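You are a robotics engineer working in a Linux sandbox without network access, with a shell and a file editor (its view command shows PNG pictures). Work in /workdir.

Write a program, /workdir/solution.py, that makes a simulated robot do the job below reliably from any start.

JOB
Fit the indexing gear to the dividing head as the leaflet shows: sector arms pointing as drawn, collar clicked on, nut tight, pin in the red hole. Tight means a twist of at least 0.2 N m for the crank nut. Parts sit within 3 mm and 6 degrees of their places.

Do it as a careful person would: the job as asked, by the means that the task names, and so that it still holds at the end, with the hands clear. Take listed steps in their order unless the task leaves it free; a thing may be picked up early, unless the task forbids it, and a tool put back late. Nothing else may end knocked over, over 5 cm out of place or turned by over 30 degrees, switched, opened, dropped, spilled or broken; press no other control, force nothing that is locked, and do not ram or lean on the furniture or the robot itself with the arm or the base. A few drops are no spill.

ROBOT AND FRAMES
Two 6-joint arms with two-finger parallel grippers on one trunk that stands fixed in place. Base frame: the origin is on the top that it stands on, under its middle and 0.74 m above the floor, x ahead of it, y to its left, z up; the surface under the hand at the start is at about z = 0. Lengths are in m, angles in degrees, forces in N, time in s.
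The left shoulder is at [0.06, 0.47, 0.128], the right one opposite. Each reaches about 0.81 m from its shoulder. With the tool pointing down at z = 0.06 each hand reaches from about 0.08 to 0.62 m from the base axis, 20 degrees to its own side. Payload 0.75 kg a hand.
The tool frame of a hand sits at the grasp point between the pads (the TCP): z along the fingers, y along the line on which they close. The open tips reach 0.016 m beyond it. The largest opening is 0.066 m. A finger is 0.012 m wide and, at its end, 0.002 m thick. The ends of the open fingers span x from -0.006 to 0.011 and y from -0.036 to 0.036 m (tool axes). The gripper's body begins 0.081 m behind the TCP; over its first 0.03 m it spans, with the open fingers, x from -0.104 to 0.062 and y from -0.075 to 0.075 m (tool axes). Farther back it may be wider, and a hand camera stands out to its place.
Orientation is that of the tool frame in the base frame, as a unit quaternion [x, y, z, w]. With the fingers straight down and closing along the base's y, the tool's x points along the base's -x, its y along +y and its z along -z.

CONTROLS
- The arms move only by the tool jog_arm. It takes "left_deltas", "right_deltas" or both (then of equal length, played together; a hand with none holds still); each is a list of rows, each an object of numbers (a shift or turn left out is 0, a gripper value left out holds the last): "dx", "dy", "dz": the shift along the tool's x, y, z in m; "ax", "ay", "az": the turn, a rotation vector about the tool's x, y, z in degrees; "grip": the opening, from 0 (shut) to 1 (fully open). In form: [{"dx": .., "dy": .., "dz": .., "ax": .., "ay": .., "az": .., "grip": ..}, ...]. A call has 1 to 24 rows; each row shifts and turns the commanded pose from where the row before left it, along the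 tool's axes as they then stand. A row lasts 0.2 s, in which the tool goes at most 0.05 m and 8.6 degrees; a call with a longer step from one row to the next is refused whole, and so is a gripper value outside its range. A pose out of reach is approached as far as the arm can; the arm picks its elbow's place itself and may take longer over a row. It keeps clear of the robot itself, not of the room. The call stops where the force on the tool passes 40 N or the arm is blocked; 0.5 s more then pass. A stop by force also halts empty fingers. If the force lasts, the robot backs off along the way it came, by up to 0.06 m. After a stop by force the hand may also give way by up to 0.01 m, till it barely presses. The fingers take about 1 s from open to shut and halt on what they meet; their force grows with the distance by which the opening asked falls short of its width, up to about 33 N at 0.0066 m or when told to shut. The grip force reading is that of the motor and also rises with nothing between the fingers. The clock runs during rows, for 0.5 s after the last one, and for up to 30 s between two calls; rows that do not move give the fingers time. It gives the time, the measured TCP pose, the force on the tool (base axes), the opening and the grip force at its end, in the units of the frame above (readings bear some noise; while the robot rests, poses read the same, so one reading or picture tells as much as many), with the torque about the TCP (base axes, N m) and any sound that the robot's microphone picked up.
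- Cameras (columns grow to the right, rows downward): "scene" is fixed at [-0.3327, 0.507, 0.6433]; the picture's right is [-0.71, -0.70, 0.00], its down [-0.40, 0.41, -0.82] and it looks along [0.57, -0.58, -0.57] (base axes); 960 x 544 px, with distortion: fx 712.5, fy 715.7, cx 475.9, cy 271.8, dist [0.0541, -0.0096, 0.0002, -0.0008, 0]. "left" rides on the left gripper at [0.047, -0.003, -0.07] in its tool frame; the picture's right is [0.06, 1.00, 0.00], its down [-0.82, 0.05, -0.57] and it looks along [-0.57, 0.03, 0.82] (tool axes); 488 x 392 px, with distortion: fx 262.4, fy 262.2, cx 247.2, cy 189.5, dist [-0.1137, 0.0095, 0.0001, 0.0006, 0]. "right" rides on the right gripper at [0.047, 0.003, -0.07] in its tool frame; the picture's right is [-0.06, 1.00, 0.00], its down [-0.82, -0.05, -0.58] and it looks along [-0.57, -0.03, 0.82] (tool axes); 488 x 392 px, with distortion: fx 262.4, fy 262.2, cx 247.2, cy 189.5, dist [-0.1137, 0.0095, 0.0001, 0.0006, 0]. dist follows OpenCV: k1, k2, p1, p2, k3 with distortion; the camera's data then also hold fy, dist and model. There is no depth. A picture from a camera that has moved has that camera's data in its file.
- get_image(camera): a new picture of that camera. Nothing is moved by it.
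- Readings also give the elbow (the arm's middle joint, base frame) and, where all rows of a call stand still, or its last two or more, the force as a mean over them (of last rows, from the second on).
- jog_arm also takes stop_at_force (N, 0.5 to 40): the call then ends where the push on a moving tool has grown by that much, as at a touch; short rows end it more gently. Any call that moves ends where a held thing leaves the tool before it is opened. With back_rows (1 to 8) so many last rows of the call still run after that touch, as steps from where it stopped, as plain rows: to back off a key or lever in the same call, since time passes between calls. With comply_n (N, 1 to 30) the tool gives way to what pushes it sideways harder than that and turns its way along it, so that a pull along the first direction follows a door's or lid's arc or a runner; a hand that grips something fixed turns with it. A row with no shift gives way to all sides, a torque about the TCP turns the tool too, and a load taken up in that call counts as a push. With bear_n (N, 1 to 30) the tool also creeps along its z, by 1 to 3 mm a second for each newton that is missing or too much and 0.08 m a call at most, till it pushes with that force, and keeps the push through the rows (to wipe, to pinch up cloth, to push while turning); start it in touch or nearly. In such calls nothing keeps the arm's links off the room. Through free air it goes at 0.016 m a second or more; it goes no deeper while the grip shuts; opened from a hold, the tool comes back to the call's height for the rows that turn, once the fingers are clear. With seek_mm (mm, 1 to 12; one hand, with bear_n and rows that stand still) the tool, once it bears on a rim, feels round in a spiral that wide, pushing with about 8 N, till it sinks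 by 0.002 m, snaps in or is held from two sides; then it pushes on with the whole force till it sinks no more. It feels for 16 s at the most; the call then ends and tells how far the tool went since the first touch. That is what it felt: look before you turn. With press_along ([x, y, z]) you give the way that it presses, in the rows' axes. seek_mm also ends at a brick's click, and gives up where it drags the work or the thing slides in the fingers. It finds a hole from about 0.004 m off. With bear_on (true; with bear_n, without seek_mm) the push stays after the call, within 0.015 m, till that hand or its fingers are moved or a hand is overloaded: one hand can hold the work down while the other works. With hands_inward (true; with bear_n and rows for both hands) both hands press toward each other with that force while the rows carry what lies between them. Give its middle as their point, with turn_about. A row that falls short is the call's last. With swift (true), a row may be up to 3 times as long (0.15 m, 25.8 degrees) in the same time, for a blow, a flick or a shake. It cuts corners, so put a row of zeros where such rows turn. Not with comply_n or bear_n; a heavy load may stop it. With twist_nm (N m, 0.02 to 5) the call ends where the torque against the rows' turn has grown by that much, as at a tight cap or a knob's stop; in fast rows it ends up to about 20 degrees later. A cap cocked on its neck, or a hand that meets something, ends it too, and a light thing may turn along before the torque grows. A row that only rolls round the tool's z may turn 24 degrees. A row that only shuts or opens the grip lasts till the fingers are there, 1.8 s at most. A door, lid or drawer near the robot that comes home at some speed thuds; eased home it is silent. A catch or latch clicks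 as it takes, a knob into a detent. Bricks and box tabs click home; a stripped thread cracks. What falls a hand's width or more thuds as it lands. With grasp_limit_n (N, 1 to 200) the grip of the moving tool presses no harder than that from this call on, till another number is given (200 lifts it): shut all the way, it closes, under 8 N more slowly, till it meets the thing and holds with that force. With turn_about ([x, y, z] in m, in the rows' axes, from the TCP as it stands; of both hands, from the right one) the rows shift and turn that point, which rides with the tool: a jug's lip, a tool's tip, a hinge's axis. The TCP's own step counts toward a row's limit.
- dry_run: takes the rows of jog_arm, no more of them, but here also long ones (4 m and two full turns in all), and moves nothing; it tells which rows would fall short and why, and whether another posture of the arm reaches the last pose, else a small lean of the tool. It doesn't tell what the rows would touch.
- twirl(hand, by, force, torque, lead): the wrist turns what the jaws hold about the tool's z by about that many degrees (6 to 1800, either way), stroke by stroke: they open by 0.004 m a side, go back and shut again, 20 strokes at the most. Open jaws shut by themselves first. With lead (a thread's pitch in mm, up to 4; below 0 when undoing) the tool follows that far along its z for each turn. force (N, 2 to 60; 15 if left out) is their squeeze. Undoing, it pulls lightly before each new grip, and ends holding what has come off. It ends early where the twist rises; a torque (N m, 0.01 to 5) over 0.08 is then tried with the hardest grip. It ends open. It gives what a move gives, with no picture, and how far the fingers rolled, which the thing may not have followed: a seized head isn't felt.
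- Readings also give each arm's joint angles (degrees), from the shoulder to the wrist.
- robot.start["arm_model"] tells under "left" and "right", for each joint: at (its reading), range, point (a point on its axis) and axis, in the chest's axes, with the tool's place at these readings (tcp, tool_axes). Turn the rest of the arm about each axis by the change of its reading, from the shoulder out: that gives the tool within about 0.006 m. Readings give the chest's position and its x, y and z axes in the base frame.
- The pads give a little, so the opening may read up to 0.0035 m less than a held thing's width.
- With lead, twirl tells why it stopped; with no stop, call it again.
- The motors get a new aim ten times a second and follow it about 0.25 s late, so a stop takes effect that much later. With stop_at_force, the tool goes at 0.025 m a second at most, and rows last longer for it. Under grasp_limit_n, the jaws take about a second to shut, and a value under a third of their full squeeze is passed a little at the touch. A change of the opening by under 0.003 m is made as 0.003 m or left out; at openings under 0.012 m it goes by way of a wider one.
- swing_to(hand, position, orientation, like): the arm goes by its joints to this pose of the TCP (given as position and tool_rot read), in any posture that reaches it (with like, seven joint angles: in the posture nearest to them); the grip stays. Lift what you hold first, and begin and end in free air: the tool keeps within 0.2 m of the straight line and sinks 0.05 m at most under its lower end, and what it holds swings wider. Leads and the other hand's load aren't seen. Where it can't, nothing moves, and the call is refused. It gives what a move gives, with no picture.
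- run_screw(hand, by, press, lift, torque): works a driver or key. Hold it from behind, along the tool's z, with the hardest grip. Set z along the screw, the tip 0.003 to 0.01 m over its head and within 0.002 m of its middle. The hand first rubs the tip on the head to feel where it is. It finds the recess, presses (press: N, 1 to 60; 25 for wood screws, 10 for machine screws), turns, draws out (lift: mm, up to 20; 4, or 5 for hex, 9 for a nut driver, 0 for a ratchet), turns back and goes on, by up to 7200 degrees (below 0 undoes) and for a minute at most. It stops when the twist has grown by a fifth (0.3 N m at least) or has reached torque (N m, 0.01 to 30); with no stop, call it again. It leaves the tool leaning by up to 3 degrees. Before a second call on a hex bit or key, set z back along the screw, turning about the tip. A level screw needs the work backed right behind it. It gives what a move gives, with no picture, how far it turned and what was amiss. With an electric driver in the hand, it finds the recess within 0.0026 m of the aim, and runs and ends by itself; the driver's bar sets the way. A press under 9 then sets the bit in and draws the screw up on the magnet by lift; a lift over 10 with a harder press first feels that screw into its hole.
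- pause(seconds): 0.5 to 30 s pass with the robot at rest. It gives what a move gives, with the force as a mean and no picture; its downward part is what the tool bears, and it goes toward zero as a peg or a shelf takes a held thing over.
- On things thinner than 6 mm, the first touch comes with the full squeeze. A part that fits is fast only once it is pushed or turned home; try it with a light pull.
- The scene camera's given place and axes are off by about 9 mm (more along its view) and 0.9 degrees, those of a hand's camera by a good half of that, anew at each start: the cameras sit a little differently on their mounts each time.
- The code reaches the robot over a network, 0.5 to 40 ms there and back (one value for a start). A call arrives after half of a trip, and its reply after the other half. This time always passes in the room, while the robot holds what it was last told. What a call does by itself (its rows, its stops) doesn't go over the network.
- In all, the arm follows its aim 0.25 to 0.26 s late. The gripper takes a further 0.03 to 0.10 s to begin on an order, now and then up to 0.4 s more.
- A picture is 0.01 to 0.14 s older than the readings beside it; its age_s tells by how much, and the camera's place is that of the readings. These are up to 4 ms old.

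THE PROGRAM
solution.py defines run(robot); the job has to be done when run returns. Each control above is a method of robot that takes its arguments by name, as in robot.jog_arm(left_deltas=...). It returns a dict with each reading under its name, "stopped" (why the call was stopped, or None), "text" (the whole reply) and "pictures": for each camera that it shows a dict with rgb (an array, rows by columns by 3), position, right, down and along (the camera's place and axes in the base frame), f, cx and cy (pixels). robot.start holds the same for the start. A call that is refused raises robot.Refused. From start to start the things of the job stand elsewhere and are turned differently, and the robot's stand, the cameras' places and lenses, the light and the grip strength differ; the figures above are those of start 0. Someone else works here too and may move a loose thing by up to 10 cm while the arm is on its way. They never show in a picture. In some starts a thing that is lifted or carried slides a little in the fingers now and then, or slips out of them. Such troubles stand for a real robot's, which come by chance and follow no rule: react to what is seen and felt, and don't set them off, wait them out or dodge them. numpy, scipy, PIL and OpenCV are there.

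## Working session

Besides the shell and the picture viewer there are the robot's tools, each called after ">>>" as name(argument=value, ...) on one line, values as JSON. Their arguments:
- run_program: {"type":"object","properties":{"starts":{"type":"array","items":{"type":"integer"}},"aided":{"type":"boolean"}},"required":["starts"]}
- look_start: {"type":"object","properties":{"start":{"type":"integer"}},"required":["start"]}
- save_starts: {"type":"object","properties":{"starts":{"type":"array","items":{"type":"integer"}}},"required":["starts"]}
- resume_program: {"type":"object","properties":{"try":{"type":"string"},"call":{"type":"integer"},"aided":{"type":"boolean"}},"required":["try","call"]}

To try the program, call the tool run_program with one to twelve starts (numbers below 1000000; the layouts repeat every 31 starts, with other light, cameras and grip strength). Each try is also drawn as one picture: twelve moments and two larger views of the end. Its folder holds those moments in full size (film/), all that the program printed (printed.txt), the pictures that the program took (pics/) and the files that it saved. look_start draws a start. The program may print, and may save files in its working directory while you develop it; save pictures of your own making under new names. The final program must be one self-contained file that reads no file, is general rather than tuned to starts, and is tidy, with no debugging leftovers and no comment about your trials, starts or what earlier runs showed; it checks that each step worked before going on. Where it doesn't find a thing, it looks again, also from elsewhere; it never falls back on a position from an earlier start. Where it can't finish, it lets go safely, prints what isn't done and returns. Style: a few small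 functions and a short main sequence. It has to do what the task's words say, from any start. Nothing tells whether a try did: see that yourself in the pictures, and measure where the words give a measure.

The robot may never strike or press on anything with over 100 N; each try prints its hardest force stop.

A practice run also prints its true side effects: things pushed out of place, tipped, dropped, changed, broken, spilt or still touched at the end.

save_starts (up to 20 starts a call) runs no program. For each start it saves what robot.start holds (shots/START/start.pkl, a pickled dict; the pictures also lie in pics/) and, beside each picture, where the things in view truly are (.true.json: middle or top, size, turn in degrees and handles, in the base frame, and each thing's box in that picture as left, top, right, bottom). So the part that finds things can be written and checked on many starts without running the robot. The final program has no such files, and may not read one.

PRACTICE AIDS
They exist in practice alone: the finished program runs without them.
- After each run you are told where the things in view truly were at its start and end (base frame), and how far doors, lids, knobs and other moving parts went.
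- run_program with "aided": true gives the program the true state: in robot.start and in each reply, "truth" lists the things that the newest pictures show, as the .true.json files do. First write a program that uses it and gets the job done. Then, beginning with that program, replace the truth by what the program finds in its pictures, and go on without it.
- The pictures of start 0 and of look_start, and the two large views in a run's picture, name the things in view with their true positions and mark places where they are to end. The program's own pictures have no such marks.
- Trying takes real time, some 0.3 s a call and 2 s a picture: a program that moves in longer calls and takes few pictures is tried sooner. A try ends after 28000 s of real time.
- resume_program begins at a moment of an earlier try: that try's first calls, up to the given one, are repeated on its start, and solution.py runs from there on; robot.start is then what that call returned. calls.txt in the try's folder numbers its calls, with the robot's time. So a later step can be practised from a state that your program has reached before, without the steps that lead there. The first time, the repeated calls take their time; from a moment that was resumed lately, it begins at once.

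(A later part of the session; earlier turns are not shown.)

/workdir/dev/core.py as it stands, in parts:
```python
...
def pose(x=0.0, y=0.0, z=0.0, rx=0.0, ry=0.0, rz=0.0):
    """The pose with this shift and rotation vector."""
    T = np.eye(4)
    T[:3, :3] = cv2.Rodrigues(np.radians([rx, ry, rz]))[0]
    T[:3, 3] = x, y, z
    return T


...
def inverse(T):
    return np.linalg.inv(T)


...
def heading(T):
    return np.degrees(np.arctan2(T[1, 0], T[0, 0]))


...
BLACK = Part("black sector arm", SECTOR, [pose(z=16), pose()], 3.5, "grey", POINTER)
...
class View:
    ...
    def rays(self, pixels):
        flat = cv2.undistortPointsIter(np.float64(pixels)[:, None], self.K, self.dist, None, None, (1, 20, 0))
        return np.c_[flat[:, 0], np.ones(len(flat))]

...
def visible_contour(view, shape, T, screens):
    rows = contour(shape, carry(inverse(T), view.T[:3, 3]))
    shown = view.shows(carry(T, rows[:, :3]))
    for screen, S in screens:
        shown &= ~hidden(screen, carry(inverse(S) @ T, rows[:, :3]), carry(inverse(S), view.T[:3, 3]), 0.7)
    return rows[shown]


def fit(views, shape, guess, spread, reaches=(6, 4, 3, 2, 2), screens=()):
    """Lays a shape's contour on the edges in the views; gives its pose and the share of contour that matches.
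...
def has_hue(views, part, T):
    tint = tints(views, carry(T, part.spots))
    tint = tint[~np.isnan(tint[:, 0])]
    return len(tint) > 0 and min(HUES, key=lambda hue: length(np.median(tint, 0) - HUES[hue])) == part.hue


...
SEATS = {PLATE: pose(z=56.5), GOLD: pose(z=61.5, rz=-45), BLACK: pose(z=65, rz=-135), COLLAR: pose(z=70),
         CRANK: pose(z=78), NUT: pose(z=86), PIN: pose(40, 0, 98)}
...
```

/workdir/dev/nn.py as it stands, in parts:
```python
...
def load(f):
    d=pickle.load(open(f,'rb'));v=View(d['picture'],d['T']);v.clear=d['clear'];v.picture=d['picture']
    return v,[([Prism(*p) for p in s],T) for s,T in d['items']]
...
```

```bash
cd /workdir && cat src/60_bench.py src/70_take.py
```

```text
# ---------------------------------------------------------------- the bench and what lies on it

SURVEY = [(290, 330, 160, 40, 10), (110, 200, 100, 60, -12), (60, 150, 150, 10, 10), (220, 130, 180, 30, 5),
          (110, 30, 150, 0, 10), (250, 20, 160, -10, -5), (210, 150, 150, -90, 10), (160, 230, 70, -60, 10),
          (270, 320, 170, -100, 10), (220, 70, 160, -170, 10), (90, 200, 135, -200, 5), (300, 300, 150, -180, -5)]
PARKING = (300, 420, 170)
HOVER = 38


def around(T, radius):
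    x, y = np.int32(T[:2, 3])
    return x - radius, x + radius, y - radius, y + radius


class Bench:
    """The two arms, and what they know of the things between them."""

    def __init__(self, robot):
        self.arms = [Arm(robot, "left"), Arm(robot, "right")]
        self.fixtures, self.places, self.spots = list(ROBOT_BODY), {}, []
        self.head, self.fitted, self.askew, self.busy = None, {HEAD: HEAD.shape}, {}, self.arms[0]

    @property
    def stack(self):
        """The shape of the head with all that is fitted to it."""
        return sum(self.fitted.values(), [])

    def survey(self):
        """Pictures of the whole bench from both hands."""
        views = []
        for arm, other in (self.arms, self.arms[::-1]):
            self.park(other)
            for x, y, z, turn, tilt in SURVEY:
                arm.step(down(x, y * arm.sign, z, turn * arm.sign, tilt))
                views.append(arm.look())
        return views

    def get_bearings(self):
        views = self.survey()
        if DEBUG: keep_survey(views)
        for linkage in (arm.linkage for arm in self.arms):
            linkage.mount = find_mount(linkage.mount, [view.picture for view in views if view.linkage is linkage])
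        views = [HandView(view.picture, view.linkage, view.q, OPEN) for view in views]
        calibrate(views)
        head = search(views, HEAD)
        if head is None:
            raise Trouble("the dividing head was not found")
        self.head = turned_to_nose(views, head)
        self.fixtures += [(HEAD_BULK, self.head), (LEAFLET, find_leaflet(views))]
        self.spots = bare_spots(views)
        self.places = {part: T for part in PARTS if (T := search(views, part)) is not None}

    def room(self, arm, T, width, besides=None):
        obstacles = self.fixtures + [(part.shape, P) for part, P in self.places.items() if part is not besides]
        obstacles += [] if self.head is None else [(self.stack, self.head)]
        return clearance(arm, arm.linkage.readings(T), width, obstacles)

    def park(self, arm):
        goal = down(*PARKING * np.array([1, arm.sign, 1]))
        if length(gap(arm.tips, goal)) > 30:
            self.go(arm, goal)

    def go(self, arm, goal, heights=(50, 80, 109, 135, 170)):
        """Moves up, across and down, as low as keeps the arm clear."""
        def vias(T, z):
            inward = (0, -arm.sign) * np.maximum(np.abs(T[1, 3]) - 200, 0).repeat(2)
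            return [nudged(T, *share * inward, max(z - T[2, 3], 0)) for share in (0, 1)]

        def room_along(route):
            q = [arm.linkage.readings(T) for T in route]
            way = np.vstack([arm.linkage.line(a, b, 15) for a, b in zip(q, q[1:])])
            return min(self.room(arm, arm.linkage.tips(arm.linkage.backward(T)), arm.width) for T in way)

        enough = min(15, self.room(arm, arm.tips, arm.width), self.room(arm, goal, arm.width)) - 2
        routes = ([arm.tips, A, B, goal] for z in heights for A, B in product(vias(arm.tips, z), vias(goal, z)))
        route = next((route for route in routes if room_along(route) > enough), None)
        if route is None:
            raise Trouble(f"the {arm.side} arm has no clear way")
        for T in route[1:]:
            if length(gap(arm.tips, T)) > 3:
                arm.step(T, 20 if arm.part else 40)

    def reach(self, arm, goal, **options):
        self.park(self.arms[arm is self.arms[0]])
        self.busy = arm
        self.go(arm, goal, **options)

    def ease(self, arm, T, width, besides=None):
        """How well an arm gets at a pose: the room that it has, less for stretch, twist and lean."""
        stretch = abs(length((T[:3, 3] - arm.linkage.shoulder)[:2]) - 350) / 100 + abs(arm.linkage.readings(T)[5]) / 150
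        return np.minimum(self.room(arm, T, width, besides), (3, 6, 12)).sum() - stretch - (180 - lean(T)) / 4

    def easiest(self, arm, poses, width):
        return max(poses, key=lambda T: self.ease(arm, T, width))


# ---------------------------------------------------------------- taking a part

TURNS = range(0, 360, 15)
SEATS = {PLATE: pose(z=56.5), GOLD: pose(z=61.5, rz=-45), BLACK: pose(z=65, rz=-135), COLLAR: pose(z=70),
         CRANK: pose(z=78), NUT: pose(z=86), PIN: pose(40, 0, 98)}
# The heights over its seat at which a part may catch on an edge of the spindle, the crank or the plate.
RIMS = {PLATE: [38.5], GOLD: [33.5, 7], BLACK: [30, 3.5], COLLAR: [25, 7.5], CRANK: [17, 7.5], NUT: [9],
        PIN: [29, 21, 4.5]}
WIDTHS = {PLATE: 35.5, GOLD: 38, BLACK: 38, COLLAR: 34, CRANK: 25.5, NUT: 25.5, PIN: 15}
RESTS = {PLATE: [Prism(43, -24, 0)], **dict.fromkeys((GOLD, BLACK), [Prism(box(-22, 44, -17, 17, 1), -16, 0)])}
# The plate is wider than the jaws open: one finger goes into its bore and one onto its rim.
# The black arm is taken askew, so that no finger comes down on the gold arm's pointer.
# The lying pin is taken aslant from behind, so that the hand can stand it upright and still see its tip.
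GRASPS = {PLATE: [pose(rz=a) @ down(0, y, 0.3) for a in TURNS for y in (-28.85, 28.85)],
          GOLD: [down(0, 0, -0.5, a) for a in (0, 180, 45, 135, 225, 315)],
          BLACK: [down(0, 0, -0.5, a) for a in (45, 135, 225, 315)],
          COLLAR: [down(0, 0, 2.5, a) for a in TURNS],
          CRANK: [down(2, 0, 2, a) for a in (0, 180)],
          NUT: [down(0, 0, 4, a) for a in TURNS],
          PIN: [pose(ry=-90) @ down(0, 0, 0, 180, -28) @ pose(z=4.5)]}
# Where there is no room for those, a part is first moved with a leaning hand.
TILTS = [pose(z=-3, ry=tilt) @ pose(z=3) for tilt in (0, -10, 10, -20, 20, -30, 30)]
LEANS = [pose(z=-abs(aside) / 6, rx=aside) @ T for aside in (0, -9, 9) for T in TILTS]
MAKESHIFTS = {**{part: [grasp @ T for grasp in GRASPS[part] for T in (TILTS if part.face < 6 else LEANS)] for part in PARTS},
              PIN: [pose(ry=-90) @ down(0, y, -4.5, a) @ T
                    for a in (0, 180, -15, 15, 165, 195) for y in (0, -3, 3) for T in LEANS]}


def opening(part):
    return WIDTHS[part] + 12


def choose_grasp(bench, part):
    """The arm and the grasp that do best both where the part lies and over its seat."""
    def worth(arm, grasp):
        over_seat = 0 if part.is_round else bench.ease(arm, nudged(bench.head @ SEATS[part] @ grasp, z=45), OPEN)
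        return bench.ease(arm, bench.places[part] @ grasp, opening(part), part) + over_seat

    for grasps, needed in ((GRASPS[part], 7), (MAKESHIFTS[part], -3)):
        arm, grasp = max(product(bench.arms, grasps), key=lambda choice: worth(*choice))
        if bench.room(arm, bench.places[part] @ grasp, opening(part), part) > needed:
            return arm, grasp
    raise Trouble(f"no hand has room to take the {part.name}")


def lay_down(bench, arm):
    """Lays the held part on a bare spot of the bench, so that it can easily be taken again."""
    def worth(place):
        return sum(bench.ease(arm, place @ grasp, OPEN) for grasp in (inverse(held), GRASPS[part][0]))

    part, held = arm.part, arm.held
    spots = sorted(bench.spots, key=lambda spot: length(spot - arm.tips[:2, 3]))[:25]
    place = max((pose(*spot, rz=a) @ part.rests[-1] for spot in spots for a in TURNS[::2]), key=worth)
    if DEBUG: print("  lay down", sh(place))
    bench.go(arm, nudged(place @ inverse(held), z=25))
    arm.descend(place @ inverse(held), (10, 4, 0.5))
    arm.let_go(12)
    bench.places[part] = place
    arm.rise(30)


def put_away(bench, arm):
    """Frees the hand: a part that is on the spindle already stays there, any other is laid down."""
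    if arm.part and arm.width > WIDTHS[arm.part] - 6:
        x, y, z = (inverse(bench.head @ SEATS[arm.part]) @ arm.tips @ arm.held)[:3, 3]
        if np.hypot(x, y) > 8 or z > RIMS[arm.part][0]:
            lay_down(bench, arm)
    arm.let_go(5)


def look_around(bench, arm, part):
    """Looks for a part that is not at its place any more: first nearby, then all over the bench."""
    arm.grip(OPEN)
    views, place = [], arm.last_touch
    for turn in (0, 90, 180, -90):
        spots = [pose(*place[:2, 3], z, rz=turn + a) @ down(x) for x in (-50, 0, 50) for z in (130, 170) for a in (-20, 20)]
        spot = bench.easiest(arm, spots, OPEN)
        if bench.room(arm, spot, OPEN) > 8:
            bench.reach(arm, spot)
            views.append(arm.look())
    found = search(views, part, around(place, 170)) if views else None
    found = search(bench.survey(), part) if found is None else found
    if found is None:
        raise Trouble(f"the {part.name} was not found")
    bench.places[part] = found


def close_in(bench, arm, part, grasp):
    """Brings the open fingers round a part under the camera's eye; false if it isn't there."""
    bench.reach(arm, nudged(bench.places[part] @ grasp, z=HOVER))
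    arm.grip(opening(part))
    for height in (24, 16, 12):
        view = arm.look()
        T, share = fit([view], part.shape, bench.places[part], (3, 3, 0.2, 0.5, 0.5, 3))
        if DEBUG: print("  close", note(part.name, view, [(part.shape, T)]), gap(bench.places[part], T), round(share, 2))
        if share < enough(part):
            return False
        bench.places[part] = T
        arm.descend(T @ grasp, [height])
    arm.descend(T @ grasp, (5, 0))
    arm.settle(T @ grasp, 1.2, 3)
    return True


def weigh_up(arm, view):
    """Measures how the held part sits in the fingers."""
    spread = (2, 2, 0.3, 0.5, 0.7, 3)
    T, share = max((fit([view], arm.part.shape, arm.tips @ pose(ry=slip) @ arm.held, spread, (8, 6, 4, 3, 2, 2))
                    for slip in (0,)), key=lambda found: found[1])
    if DEBUG: print("  held", gap(arm.held, inverse(arm.tips) @ T), round(share, 2), round(arm.width, 1))
    if share < enough(arm.part) or abs(arm.width - WIDTHS[arm.part]) > 4:
        if DEBUG: print("  lost", note("lost", view, [(arm.part.shape, T)]))
        raise Trouble(f"the {arm.part.name} has slipped")
    arm.held = inverse(arm.tips) @ T


def take(bench, part):
    """Picks a part up, ready to be put on; gives the arm that holds it."""
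    for _ in range(6):
        if part not in bench.places:
            look_around(bench, bench.busy, part)
        arm, grasp = choose_grasp(bench, part)
        if DEBUG: print("take", part.name, arm.side, arm.linkage.readings(bench.places[part] @ grasp), round(180 - lean(bench.places[part] @ grasp)), round(bench.room(arm, bench.places[part] @ grasp, opening(part), part), 1))
        is_there = close_in(bench, arm, part, grasp)
        arm.last_touch = place = bench.places.pop(part)
        if is_there:
            arm.grip(0)
            arm.part, arm.held = part, inverse(arm.tips) @ place
            bench.fixtures += [(RESTS[part], place)] if part in RESTS else []
            arm.rise(25)
            if any(grasp is proper for proper in GRASPS[part]):
                weigh_up(arm, arm.look())
                return arm
            lay_down(bench, arm)
    raise Trouble(f"the {part.name} could not be taken")
```

```bash
cd /workdir && cat src/75_fit.py dev/m1.py dev/prelude.py dev/build.sh dev/l.sh dev/n.sh dev/res.sh
```

```text
# ---------------------------------------------------------------- looking at the spindle

STUD_TOP = 95


def find_head(bench, view, screen):
    """The head's pose in a view; only the plate's holes tell its height and lean better than the arm does."""
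    spread = (2, 2, 1, 0.3, 0.3, 1) if PLATE in bench.fitted else (2, 2, 0.04, 0.02, 0.02, 0.2)
    T, share = fit([view], bench.stack, bench.head, spread, screens=[screen])
    if DEBUG: print("  head", gap(bench.head, T), round(share, 2))
    return T if share > 0.5 else bench.head


def sight(bench, arm):
    """Measures the held part and the dividing head in one picture."""
    view = arm.look()
    weigh_up(arm, view)
    bench.head = find_head(bench, view, (arm.part.shape, arm.tips @ arm.held))
    if DEBUG: print("  sight", note("sight", view, [(bench.stack, bench.head), (arm.part.shape, arm.tips @ arm.held)], carry(bench.head, (0, 0, 75))))


def views_of_seat(bench, arm, part):
    """Two pictures of a part's seat from different sides, placed by what they show of the head."""
    height = max(STUD_TOP, SEATS[part][2, 3] + 20, *(prism.top for prism in bench.stack)) + 16
    arm.rise(max(height - arm.tips[2, 3], 0))
    arm.grip(OPEN)
    poses, views = [bench.head @ down(*SEATS[part][:2, 3] / 2, height, a) for a in TURNS], []
    for _ in range(2):
        bench.go(arm, bench.easiest(arm, poses, OPEN))
        poses = [T for T in poses if abs(gap(arm.tips, T)[5]) > 125]
        views.append(view := arm.look())
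        if part is not PLATE:
            view.T = bench.head @ inverse(find_head(bench, view, (part.shape, bench.head @ SEATS[part]))) @ view.T
    return views


def inspect(bench, arm, part):
    """The pose of a part on the spindle, from its seat; None if it is not on. Once seated, it can only turn."""
    def evidence(T, share):
        return (share - 0.4) * np.sqrt(sum(len(visible_contour(view, part.shape, T, screens)) for view in views))

    views, seat, screens = views_of_seat(bench, arm, part), bench.head @ SEATS[part], [(bench.stack, bench.head)]
    loose = 0.01 if part in bench.askew else 1
    spread = (0.7, 0.7, 3 * loose, 4 * loose, 4 * loose, 0.01 if part.is_round else 4)
    guesses = [seat @ pose(z=z) for z in np.arange(0, (RIMS[part][0] + 3) * loose, 3.5)]
    if part is PLATE:
        guesses = [turned_to_red(views, fit(views, part.shape[:1], T, spread, (10, 6, 4, 2))[0]) for T in guesses]
    elif not part.is_round:
        guesses = [T @ pose(rz=a) for T in guesses[:5] for a in range(0, 360, 10)]
    found = [fit(views, part.shape, T, spread, screens=screens) for T in guesses if has_hue(views, part, T)]
    found = [(T, share) for T, share in found if share > 0.55 and has_hue(views, part, T)]
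    if DEBUG: T, share = max(found, key=lambda match: evidence(*match), default=(seat, 0)); print("  inspect", part.name, [note("inspect", view, [(part.shape, T), screens[0]]) for view in views], sh(inverse(seat) @ T), round(share, 2), alltrue(bench))
    return inverse(seat) @ max(found, key=lambda match: evidence(*match))[0] if found else None


def is_level(off):
    return length(off[:2, 3]) < 3 and abs(off[2, 3]) < 2 and lean(off) < 5


# ---------------------------------------------------------------- putting parts on

def bring_over(bench, arm, turns=(0,), askew=0):
    """Carries the held part to just over its place, in the easiest of turns; gives the tips' pose that seats it."""
    height = RIMS[arm.part][0]
    seat = max((pose(rz=askew) @ SEATS[arm.part] @ pose(rz=a) for a in turns),
               key=lambda seat: bench.ease(arm, nudged(bench.head @ seat @ inverse(arm.held), z=45), arm.width + 8))
    aside = pose(-12, 1.6 * arm.held[1, 3])
    bench.go(arm, nudged(bench.head @ seat @ inverse(arm.held) @ aside, z=height + 14))
    sight(bench, arm)
    goal = bench.head @ seat @ inverse(arm.held)
    arm.descend(goal, (height + 9, height + 5))
    arm.settle(nudged(goal, z=height + 3), 0.8, 5)
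    return goal


def round_spindle(bench, T, turn):
    return bench.head @ pose(rz=turn) @ inverse(bench.head) @ T


def thread(arm, goal, rim, pecks=10):
    """Feels the held part past a rim, with light touches that spread out round the aim."""
    for k in range(pecks):
        spot = nudged(goal, *carry(pose(rz=137.5 * k), (0.4 * np.sqrt(k), 0, rim)))
        arm.step(nudged(spot, z=3), 3)
        arm.settle(nudged(spot, z=2), 0.8, 3)
        arm.descend(spot, (-2, -6))
        if DEBUG: print("   peck", k, rim, gap(goal, arm.tips)[:3])
        if arm.tips[2, 3] < spot[2, 3] - 2:
            break


def put_on_plate(bench, arm):
    arm.descend(bring_over(bench, arm), (35, 28.5))
    arm.let_go(3.5)


def put_on_sector(bench, arm):
    arm.descend(bring_over(bench, arm), (22, 14, 9, 4, 0.5))
    if DEBUG: peek(bench, arm)
    arm.let_go(20)


def put_on_collar(bench, arm):
    clear_of_knobs = np.arange(0, 360, 90) - heading(inverse(arm.held))
    arm.descend(bring_over(bench, arm, clear_of_knobs), (20, 14, 11, 6, 1))
    if DEBUG: peek(bench, arm)
    arm.let_go(20)


def put_on_crank(bench, arm):
    goal = bring_over(bench, arm)
    for rim in RIMS[CRANK]:
        thread(arm, goal, rim)
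    if DEBUG: peek(bench, arm)
    arm.let_go(20)


def put_on_nut(bench, arm):
    arm.descend(bring_over(bench, arm, TURNS), (10, 8, 6.5))
    if DEBUG: peek(bench, arm)
    arm.let_go(20)


def put_on_pin(bench, arm):
    """Feels the pin through the crank, which has some play on its flats, and then into the red hole."""
    goal = bring_over(bench, arm, TURNS, bench.askew[CRANK])
    thread(arm, goal, RIMS[PIN][1])
    arm.descend(goal, [10])
    thread(arm, round_spindle(bench, goal, bench.askew[PLATE] - bench.askew[CRANK]), RIMS[PIN][2])
    if DEBUG: peek(bench, arm)
    arm.let_go(14)


# ---------------------------------------------------------------- working parts home

def come_down(bench, arm, poses, width, heights=(12, 7, 3, 0)):
    """Brings the fingers, opened to a width, down to the easiest of some poses on the head."""
    goal = bench.easiest(arm, [bench.head @ T for T in poses], width)
    bench.go(arm, nudged(goal, z=max(STUD_TOP + 30 - goal[2, 3], 25)))
    arm.grip(width)
    arm.descend(goal, heights)
    return goal


def settle_plate(bench, arm, part, off):
    """With both fingertips on its face, presses the plate level, or turns its hole past the dowel."""
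    face = (SEATS[part] @ off)[2, 3] + part.face
    if lean(off) > 8:
        across = np.degrees(np.arctan2(off[1, 2], off[0, 2])) + 90
        come_down(bench, arm, [down(0, 0, face - 3, across + a) for a in (0, 180)], OPEN, (20, 14, 9, 4, 0))
        return
    by = -np.clip(heading(off) + np.copysign(10, heading(off)), -60, 60)
    start = come_down(bench, arm, [down(0, 0, face - 4, a - by / 2) for a in (0, 180)], OPEN, (16, 9, 0))
    arm.push(start, nudged(start, rz=by))


def settle_sector(bench, arm, part, off):
    """Leads a sector arm by its pointer to where it is to point; one that is caught is taken by its ring."""
    if not is_level(off):
        return jiggle(bench, arm, part, off)
    pointer = SEATS[part] @ pose(rz=heading(off)) @ pose(42)
    start = come_down(bench, arm, [pointer @ down(turn=a) @ T for a in (0, 180) for T in TILTS], 14)
    arm.grip(0)
    for turn in np.linspace(0, -heading(off), int(abs(heading(off)) / 10) + 2)[1:]:
        arm.step(round_spindle(bench, start, turn), 3)


def jiggle(bench, arm, part, off):
    """Takes hold of a part that is caught on a rim and feels it on down."""
    grasps = [down(0, 0, 2, a) for a in TURNS] if part is PIN else GRASPS[part]
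    place = SEATS[part] @ pose(*off[:3, 3], rz=heading(off))
    start = come_down(bench, arm, [place @ grasp for grasp in grasps], WIDTHS[part] + 8)
    arm.grip(0)
    thread(arm, bench.head @ SEATS[part] @ inverse(bench.head @ place) @ start, RIMS[part][-1])


def settle_collar(bench, arm, part, off):
    """Presses on the collar's face, harder each time, till it is heard to snap."""
    come_down(bench, arm, [down(0, 0, (SEATS[part] @ off)[2, 3] + part.face - 1, a) for a in TURNS], 25)
    for force in (12, 19, 24, 28, 30):
        arm.press(force)
        if arm.replies.rfind("snap") > arm.replies.rfind("heard: pop"):
            return True
    return False


def settle_crank(bench, arm, part, off):
    if off[2, 3] > 5 or abs(heading(off)) > 6:
        return jiggle(bench, arm, part, off)
    come_down(bench, arm, [down(0, 0, (SEATS[part] @ off)[2, 3] + part.face - 1, a) for a in (0, 180)], 16)
    arm.press(6)


def tighten(arm):
    """Turns on till the fingers slip; gives the twist reached, of which under 0.1 N m is the wrist's friction."""
    twists = []
    for _ in range(7):
        arm.roll(arm.aim[5] + 2)
        twists.append(arm.twist)
    if DEBUG: print("   twist", twists, round(arm.aim[5] - arm.q[5], 1), round(arm.tips[2, 3], 1))
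    return np.mean(sorted(twists)[-3:])


def settle_nut(bench, arm, part, off):
    """Runs the nut down in strokes of the wrist; tells whether it has taken the full twist."""
    for stroke in range(12):
        arm.grip(36)
        arm.roll(-130)
        turn = heading(inverse(bench.head) @ arm.tips) + 180
        goal = bench.head @ down(0, 0, max(89.5, 86 + off[2, 3] - stroke), turn) @ pose(TIP[0])
        arm.descend(goal, () if stroke else (24, 16, 8))
        arm.settle(goal, 0.9, 4)
        arm.grip(0)
        if abs(arm.width - WIDTHS[part]) > 4:
            return False
        if not arm.roll(130, 4, twist_nm=0.2) and tighten(arm) > 0.3:
            return True
    return False


STEPS = {PLATE: (put_on_plate, settle_plate), GOLD: (put_on_sector, settle_sector), BLACK: (put_on_sector, settle_sector),
         COLLAR: (put_on_collar, settle_collar), CRANK: (put_on_crank, settle_crank), NUT: (put_on_nut, settle_nut),
         PIN: (put_on_pin, jiggle)}


def work_home(bench, part):
    """Looks at a part on the spindle and works at it till it is seated; false if it isn't on."""
    arm, is_fast = bench.busy, part not in (COLLAR, NUT)
    for _ in range(8):
        try:
            off = inspect(bench, arm, part)
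            if off is None:
                return False
            if is_fast and is_level(off) and abs(heading(off)) < (5 if part is CRANK else 3):
                add_to_stack(bench, part, off)
                return True
            is_fast = STEPS[part][1](bench, arm, part, off) or is_fast
        except Trouble as trouble:
            print(trouble)
        arm.let_go(10)
    raise Trouble(f"the {part.name} does not go home")


def add_to_stack(bench, part, off):
    place = SEATS[part] @ pose(rz=heading(off))
    if part is PLATE:
        bench.head = bench.head @ SEATS[part] @ off @ inverse(place)
    bench.fitted[part], bench.askew[part] = [prism.moved(place) for prism in part.shape], heading(off)


def fit_part(bench, part):
    for _ in range(5):
        try:
            STEPS[part][0](bench, take(bench, part))
        except Trouble as trouble:
            print(trouble)
            put_away(bench, bench.busy)
        if part not in bench.places and work_home(bench, part):
            return
    raise Trouble(f"the {part.name} could not be put on")


def check_again(bench, *parts):
    """Sets parts right again if other work has turned them."""
    for part in parts:
        del bench.fitted[part]
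        if not work_home(bench, part):
            raise Trouble(f"the {part.name} is not to be seen")


def run(robot):
    if 'STATE' in globals(): b,more=restore(Spy(robot))
    else: b=Bench(Spy(robot));b.get_bearings();mark(b,'surveyed');more={}
    end='OK'
    try:
        for k,p in enumerate(STEPS):
            if k>=more.get('done',0):
                fit_part(b,p)
                check_again(b,*{BLACK:[GOLD,BLACK],COLLAR:[GOLD,BLACK],NUT:[GOLD,BLACK,CRANK],PIN:[GOLD,BLACK]}.get(p,[]))
                mark(b,str(k+1),done=k+1)
        for a in b.arms: b.park(a)
    except Exception as t:
        import traceback;print(traceback.format_exc());end=repr(t)
    print(' '*3000);print(end)
np.set_printoptions(linewidth=200,suppress=True,precision=1)
def extra(reply):
    return ' | '.join(l for l in reply['text'].split('\n') if not l.startswith(('left_','right_','chest','time_s','left joints','right joints','stops so far')))
import pickle
def keep_survey(views): pickle.dump([('left' if v.linkage.shoulder[1]>0 else 'right',v.picture,v.q,v.linkage.mount) for v in views],open('survey.pkl','wb'))
NOTES=[]
def note(label,v,items,c=None,half=110):
    sc=240/half;u=v.pixels(items[0][1][:3,3] if c is None else np.array(c,float));x0,y0=int(u[0]-half),int(u[1]-half)
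    im=cv2.warpAffine(v.rgb,np.array([[sc,0,-x0*sc],[0,sc,-y0*sc]],float),(480,480),flags=cv2.INTER_CUBIC)
    im=(255*np.clip(im/max(np.percentile(im,99.7),1),0,1)**0.7).astype(np.uint8)
    for k,(shape,T) in enumerate(items):
        for p in v.pixels(carry(T,visible_contour(v,shape,T,items[:k]+items[k+1:])[:,:3])): cv2.circle(im,tuple(np.int32(np.round((p-(x0,y0))*sc)).tolist()),1,((0,255,255),(255,0,255),(0,255,0))[k],-1)
    im=np.ascontiguousarray(im[::-1,::-1,::-1]);cv2.putText(im,f'{len(NOTES)} {label}',(3,16),0,0.55,(0,255,255),1)
    cv2.imwrite('n%03d.jpg'%len(NOTES),im);NOTES.append(label)
    pickle.dump(dict(label=label,picture=v.picture,T=v.T,clear=v.clear,items=[([(p.circles,p.foot,p.top,p.hole,p.rim_only) for p in s],T) for s,T in items]),open('n%03d.pkl'%(len(NOTES)-1),'wb'))
    return len(NOTES)-1
class Spy:
    def __init__(s,r): s.r=r;s.start=r.start;s.Refused=r.Refused;s.n=0;s.truth=None
    def __getattr__(s,k):
        def f(**kw):
            o=getattr(s.r,k)(**kw);s.n+=1
            if o.get('truth'): s.truth=o['truth']
            if k!='get_image' and extra(o): print('   [%d %s]'%(s.n,k),extra(o)[:400])
            return o
        return f
def sh(T): return np.round(gap(pose(),T),1).tolist()
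def true(b,part):
    t=b.arms[0].robot.truth
    if isinstance(t,dict):t=t.get('things',t)
    return [(x['centre'],x['yaw'],x['tilt'],x['foot_top_z']) for x in t or [] if x['name']==part.name]
def mark(b,label,**more):
    st=dict(arms=[(a.given_mount,a.linkage.mount,a.linkage.errors,a.aim,a.sag,a.part and a.part.name,a.held) for a in b.arms],head=b.head,places={p.name:T for p,T in b.places.items()},
      fitted={k.name:[(p.circles,p.foot,p.top,p.hole,p.rim_only) for p in s] for k,s in b.fitted.items()},fixtures=[([(p.circles,p.foot,p.top,p.hole,p.rim_only) for p in s],T) for s,T in b.fixtures],n=b.arms[0].robot.n,more=more,busy=b.arms.index(b.busy),spots=b.spots,askew={p.name:a for p,a in b.askew.items()})
    pickle.dump(st,open(f'state_{label}.pkl','wb'));print('MARK',label,st['n'])
def restore(robot):
    st=pickle.loads(STATE);robot.n=st['n']
    robot.start=dict(robot.pause(seconds=0.5));robot.start['pictures']={h:dict(position=[0,0,0],right=[1,0,0],down=[0,1,0],along=[0,0,1]) for h in('left','right')}
    b=Bench(robot)
    for a,s in zip(b.arms,st['arms']): a.given_mount,a.linkage.mount,a.linkage.errors,a.aim,a.sag,n,a.held=s;a.part={p.name:p for p in PARTS}.get(n)
    b.head=st['head'];b.places={p:st['places'][p.name] for p in PARTS if p.name in st['places']};b.fitted={k:[Prism(*p) for p in st['fitted'][k.name]] for k in (HEAD,*PARTS) if k.name in st['fitted']} if 'fitted' in st else {HEAD:[Prism(*p) for p in st['stack']]};b.fixtures=[([Prism(*p) for p in s],T) for s,T in st['fixtures']]
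    b.askew={p:st['askew'][p.name] for p in PARTS if p.name in st.get('askew',{})}
    for a in b.arms: a.is_shut=a.part is not None
    b.busy=b.arms[st.get('busy',0)]
    b.spots=st.get('spots',np.array([(x,y) for x in(170,230) for y in(-150,130)]))
    return b,st['more']
def arm_low(a,h): return a.part is not None
def peek(b,a,label='peek'):
    v=a.look();print('  peek',note(label,v,[(a.part.shape,a.tips@a.held),(b.stack,b.head)]),sh(inverse(b.head@SEATS[a.part])@a.tips@a.held),true(b,a.part))
def alltrue(b):
    t=b.arms[0].robot.truth
    if isinstance(t,dict):t=t.get('things',t)
    return ' '.join('%s(%d,%d,%d|%d,%d)'%(x['name'].split()[0 if 'sector' in x['name'] else 1][:3],*[round(1000*c) for c in x['centre']],x['yaw'],x['tilt']) for x in t or [] if x['name'] in [p.name for p in PARTS] and x['centre'][2]>0.05)
cd /workdir; cat src/[0-8]*.py dev/prelude.py > dev/core.py
if [ -n "$1" ]; then cat dev/core.py "$@" > solution.py; fi
# usage: sh dev/l.sh RUN [from-pattern] [lines] [exclude]
cd /workdir; awk -v p="${2:-.}" '$0~p{f=1} f' runs/$1/printed.txt | grep -v -E "^  (${4:-close|head|sight|held|stop|rise}) |^ *$" | sed -E 's/ \(the readings are from after the stop\).*//; s/; the commanded pose.*//; s/, /,/g; s/ +/ /g; s/\.0([],])/\1/g; s/ sector arm//; s/pla\(190,10,59[^)]*\)//; s/col\(190,10,74[^)]*\)//; s/gol\(18.,.,67.-13[3-7],0\)//; s/bla\(18.,..,71.13[3-7],0\)//; s/stopped in .*limit at//' | cut -c1-${W:-170} | head -${3:-30}
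# usage: sh dev/n.sh RUN cols scale numbers...
cd /workdir; r=$1; c=$2; s=$3; shift; shift; shift
python3 - $r $c $s "$@" <<'P'
import sys,cv2,numpy as np,glob
r,c,s=sys.argv[1],int(sys.argv[2]),float(sys.argv[3])
fs=['runs/%s/n%03d.jpg'%(r,int(k)) for k in sys.argv[4:]] or sorted(glob.glob(f'runs/{r}/n*.jpg'))
ims=[cv2.resize(cv2.imread(f),None,fx=s,fy=s,interpolation=cv2.INTER_AREA) for f in fs];c=min(c,len(ims))
ims+=[ims[0]*0]*(-len(ims)%c)
cv2.imwrite('dev/a.png',np.vstack([np.hstack(ims[k:k+c]) for k in range(0,len(ims),c)]))
P
# usage: sh dev/res.sh 014_start0 label main...
cd /workdir; r=$1; l=$2; shift; shift
python3 -c "
import pickle
d=open('runs/$r/state_$l.pkl','rb').read();print('STATE=',d)
import sys;print('call',pickle.loads(d)['n'],file=sys.stderr)" > /tmp/state.py
sh dev/build.sh /tmp/state.py "$@"
```

```bash
cd /workdir && cp -r src /workdir/src_036 && cat dev/nn.py dev/ed.py dev/mock.py dev/end.py && W=220 sh dev/l.sh 036_start10 "MARK 6" 60 && W=220 sh dev/l.sh 036_start9 "MARK 6" 60
```

```text
from core import *
import core
def load(f):
    d=pickle.load(open(f,'rb'));v=View(d['picture'],d['T']);v.clear=d['clear'];v.picture=d['picture']
    return v,[([Prism(*p) for p in s],T) for s,T in d['items']]
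def sh(T): return np.round(gap(pose(),T),1).tolist()
def sub(f,a,b,n=1):
    import glob
    f=glob.glob(f'/workdir/src/{f}*')[0] if not f.endswith('.py') else '/workdir/'+f
    s=open(f).read();assert s.count(a)==n,(f,a,s.count(a));open(f,'w').write(s.replace(a,b))
from tr import *
import core
core.DEBUG=False
class Fake:
    def __init__(s): s.start=pickle.load(open('/workdir/shots/0/start.pkl','rb'))
def mock(s,upto=None):
    b=Bench(Fake());t=truth(s)
    b.head=pose(140,10,rz=-90) if s==28 else pose(160,40,rz=90) if s==21 else pose(190,10,rz=-90)
    b.fixtures+=[(HEAD_BULK,b.head)]
    if 'leaflet' in t and s!=21:b.fixtures+=[(LEAFLET,t['leaflet']@pose(ry=-54))]
    b.places={p:t[p.name] for p in PARTS if p.name in t}
    for p in PARTS:
        if p is upto: break
        P=b.places.pop(p)
        if p in RESTS:b.fixtures.append((RESTS[p],P))
        b.fitted[p]=[q.moved(SEATS[p]) for q in p.shape]
    return b
import sys,cv2,numpy as np
# end views of runs -> dev/a.png
ims=[cv2.imread(f'/workdir/runs/{r}/film.png')[600:] for r in sys.argv[1:]]
cv2.imwrite('/workdir/dev/a.png',np.vstack(ims))
MARK 6 492
take index pin right [ 42.9 -11.7 154.6 51.1 28.6 -102.4] 28 39.4
 peck 0 21 [-0.5 -0.1 13.9]
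 peck 0 4.5 [-0.4 0.3 0.4]
 peek 65 [-0.2,-1.1,0.3,0.8,0,178.8] [([0.189,-0.03,0.083],179,1,[0.057,0.11])]
 inspect index pin [66,67] [-0.7,-1.3,0.2,-1.2,0.9,0] 0.61    cra(190,-8,82|-91,0) pin(189,-30,83|179,0)  nut(190,10,93|3,0)
 inspect gold [68,69] [-0.3,-0.2,0,-0,-0,-0.2] 0.7    cra(190,-8,82|-91,0) pin(189,-30,83|179,0)  nut(190,10,93|3,0)
 inspect black [70,71] [0.1,-0.1,0,-0,-0,103.7] 0.76    cra(190,-8,82|-91,0) pin(189,-30,83|179,0)  nut(190,10,93|3,0)
 [571 jog_arm] right hand out of reach,approached as far as the arm can: row 3 (row 3: the arm would meet the robot's body; short by 0.003 m and 3.0 degrees)
the right arm was stopped on its way
 inspect black [72,73] [0.3,-0.4,0,-0,-0,139.4] 0.91  gol(176,11,67|178,0) bla(191,24,71|88,0) cra(190,-8,82|-91,0) pin(189,-30,83|179,0)  nut(190,10,93|4,0)
 [589 jog_arm]  47 N
the right arm was stopped on its way
 inspect black [74,75] [0.1,-0.1,0,-0,0,-47.7] 0.66  gol(176,11,67|178,0) bla(190,24,71|88,0) cra(190,-8,82|-91,0) pin(189,-30,83|179,0)  nut(190,10,93|4,0)
 inspect black [76,77] [0,0.2,0,-0,-0,0.2] 0.7  gol(176,11,67|178,0)  cra(190,-8,82|-91,0) pin(189,-30,83|179,0)  nut(190,10,93|4,0)
MARK 7 620
OK
MARK 6 496
take index pin right [ 71. 22.6 105.5 27.2 68.3 -134.5] 28 12.3
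 peck 0 21 [ 0.4 1.1 22.8]
 peck 1 21 [-0.9 2.3 22.5]
 peck 2 21 [ 0.5 -0.3 21. ]
 peck 3 21 [ 0.2 0.9 14.6]
 peck 0 4.5 [-0.2 -0.4 3.4]
 peck 1 4.5 [ 0. -0.2 3.1]
 peck 2 4.5 [-0.4 -1.3 0.5]
 peek 67 [0.9,-1.2,0.6,0.4,0.7,179.6] [([0.189,-0.03,0.084],-179,2,[0.057,0.11])]
 [569 jog_arm]  40 N
the right arm was stopped on its way
 inspect index pin [68,69] [-0.8,0.4,0.4,-1.5,-2.2,0] 0.69    cra(190,-8,82|-90,0) pin(190,-30,83|179,1)  nut(190,10,93|-62,0)
 inspect gold [70,71] [-0.3,0,0,0,-0,-0.1] 0.74    cra(190,-8,82|-90,0) pin(190,-30,83|179,1)  nut(190,10,93|-62,0)
 inspect black [72,73] [-0.5,0.2,-0,-0,-0,129.8] 0.78    cra(190,-8,82|-90,0) pin(190,-30,83|179,1)  nut(190,10,93|-62,0)
 [596 jog_arm]  43 N
the right arm was stopped on its way
 inspect black [74,75] [-0.5,0.1,-0,0,-0,-0.4] 0.72    cra(190,-8,82|-90,0) pin(190,-30,83|-178,0)  nut(190,10,93|-62,0)
MARK 7 608
OK
```

```bash
cd /workdir && sh dev/n.sh 036_start10 3 0.9 66 67 68 69 70 71
```

```text
(no output)
```

View /workdir/dev/a.png

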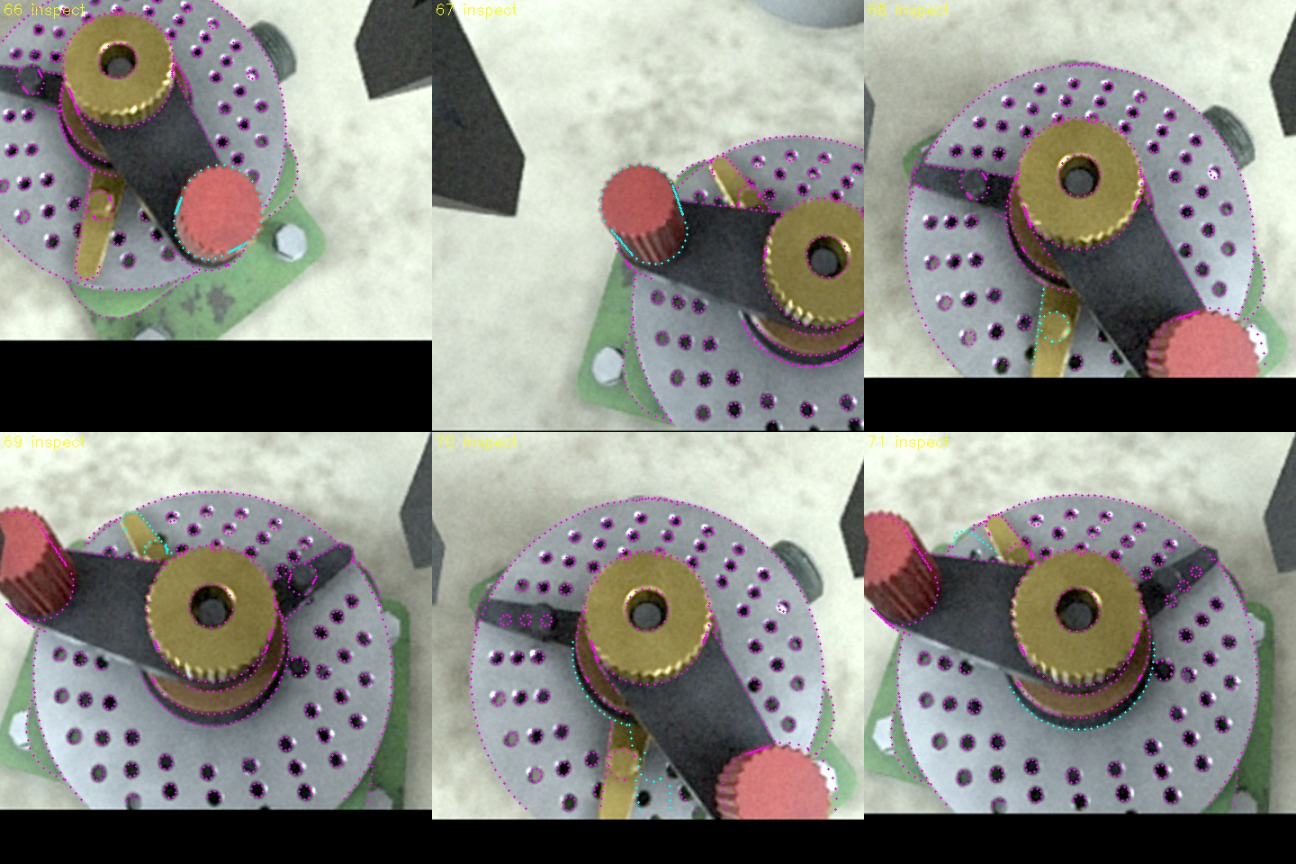

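```bash
cd /workdir && sh dev/build.sh && cat > /tmp/t.py <<'E'
from nn import *
for run,ns in (('036_start10',(70,71)),('036_start9',(72,73)),('036_start9',(74,75))):
    L=[load(f'runs/{run}/n%03d.pkl'%n) for n in ns];views=[l[0] for l in L];screens=[L[0][1][1]];head=screens[0][1]
    part=BLACK;seat=head@SEATS[part]
    out=[]
    for a in range(0,360,10):
        T=seat@pose(rz=a);h=has_hue(views,part,T)
        T,share=fit(views,part.shape,T,(0.7,0.7,.03,.04,.04,4),screens=screens)
        n=sum(len(visible_contour(view, part.shape, T, screens)) for view in views)
        out.append((round((share-.4)*n**.5,1),a,round(heading(inverse(seat)@T)),h,has_hue(views,part,T),round(share,2),n))
    print(run,sorted(out)[::-1][:5],out[0])
E
./py /tmp/t.py | sed 's/np.float64//g'
```

```text
036_start10 [((3.6), 110, 104, True, True, (0.76), 95), ((3.4), 140, 139, True, True, (0.86), 55), ((3.4), 90, 90, False, False, (0.74), 102), ((3.3), 130, 129, True, True, (0.85), 54), ((3.3), 0, -1, True, True, (0.68), 144)] ((3.3), 0, -1, True, True, (0.68), 144)
036_start9 [((3.1), 130, 130, True, True, (0.78), 66), ((2.9), 140, 140, True, True, (0.75), 65), ((2.9), 0, 0, True, True, (0.64), 148), ((2.6), 150, 150, True, True, (0.72), 64), ((2.5), 90, 90, False, False, (0.62), 129)] ((2.9), 0, 0, True, True, (0.64), 148)
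036_start9 [((3.9), 0, 0, True, True, (0.72), 147), ((2.9), 150, 150, True, True, (0.75), 65), ((2.9), 140, 140, True, True, (0.75), 65), ((2.9), 130, 130, True, True, (0.76), 64), ((2.3), 90, 89, False, False, (0.61), 128)] ((3.9), 0, 0, True, True, (0.72), 147)
```

```bash
cd /workdir && sed -n '564,574p' runs/036_start9/calls.txt | cut -c1-400; ls runs/036_start9 | grep -v '^n0' ; ls runs/036_start9/film; grep -n "569 jog" -B8 -A6 runs/036_start9/printed.txt | cut -c1-400
```

```text
564 1063.8 s jog_arm
565 1065.7 s jog_arm
566 1067.2 s jog_arm
567 1068.7 s jog_arm
568 1070.2 s jog_arm
569 1075.4 s jog_arm
570 1076.7 s jog_arm
571 1078.2 s jog_arm
572 1079.4 s jog_arm
573 1080.3 s jog_arm
574 1082.6 s jog_arm
calls.txt
film
film.png
pics
printed.txt
solution.py
state_1.pkl
state_2.pkl
state_3.pkl
state_4.pkl
state_5.pkl
state_6.pkl
state_7.pkl
state_surveyed.pkl
survey.pkl
00_0s.png
01_41s.png
02_99s.png
03_145s.png
04_206s.png
05_288s.png
06_363s.png
07_505s.png
08_696s.png
09_915s.png
10_1015s.png
11_1161s.png
147-   peck 1 21 [-0.9  2.3 22.5]
148-   peck 2 21 [ 0.5 -0.3 21. ]
149-   peck 3 21 [ 0.2  0.9 14.6]
150-   peck 0 4.5 [-0.2 -0.4  3.4]
151-   peck 1 4.5 [ 0.  -0.2  3.1]
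152-   peck 2 4.5 [-0.4 -1.3  0.5]
153-  peek 67 [0.9, -1.2, 0.6, 0.4, 0.7, 179.6] [([0.189, -0.03, 0.084], -179.0, 2, [0.057, 0.11])]
154-  rise [-0.4 -0.9  0.1]
155:   [569 jog_arm] stopped in row 23 (right hand): the force on the tool passed its limit at 40 N (the readings are from after the stop); the commanded pose is now the measured one
156-  stop [63. 20. 86. 33. 75.  7.] [75. 26. 69.  1. 84. -1.]
157-the right arm was stopped on its way
158-  rise [-0.   0.1  0. ]
159-  head [ 0.2 -1.1  3.1  0.1  0.  -1. ] 0.81
160-  head [ 0.3 -0.7  3.2  0.3  0.2 -0.8] 0.85
161-  inspect index pin [68, 69] [-0.8, 0.4, 0.4, -1.5, -2.2, 0.0] 0.69 pla(190,10,59|-91,0) gol(180,0,67|-135,0) bla(180,20,71|135,0) cra(190,-8,82|-90,0) pin(190,-30,83|179,1) col(190,10,74|43,0) nut(190,10,93|-62,0)
```

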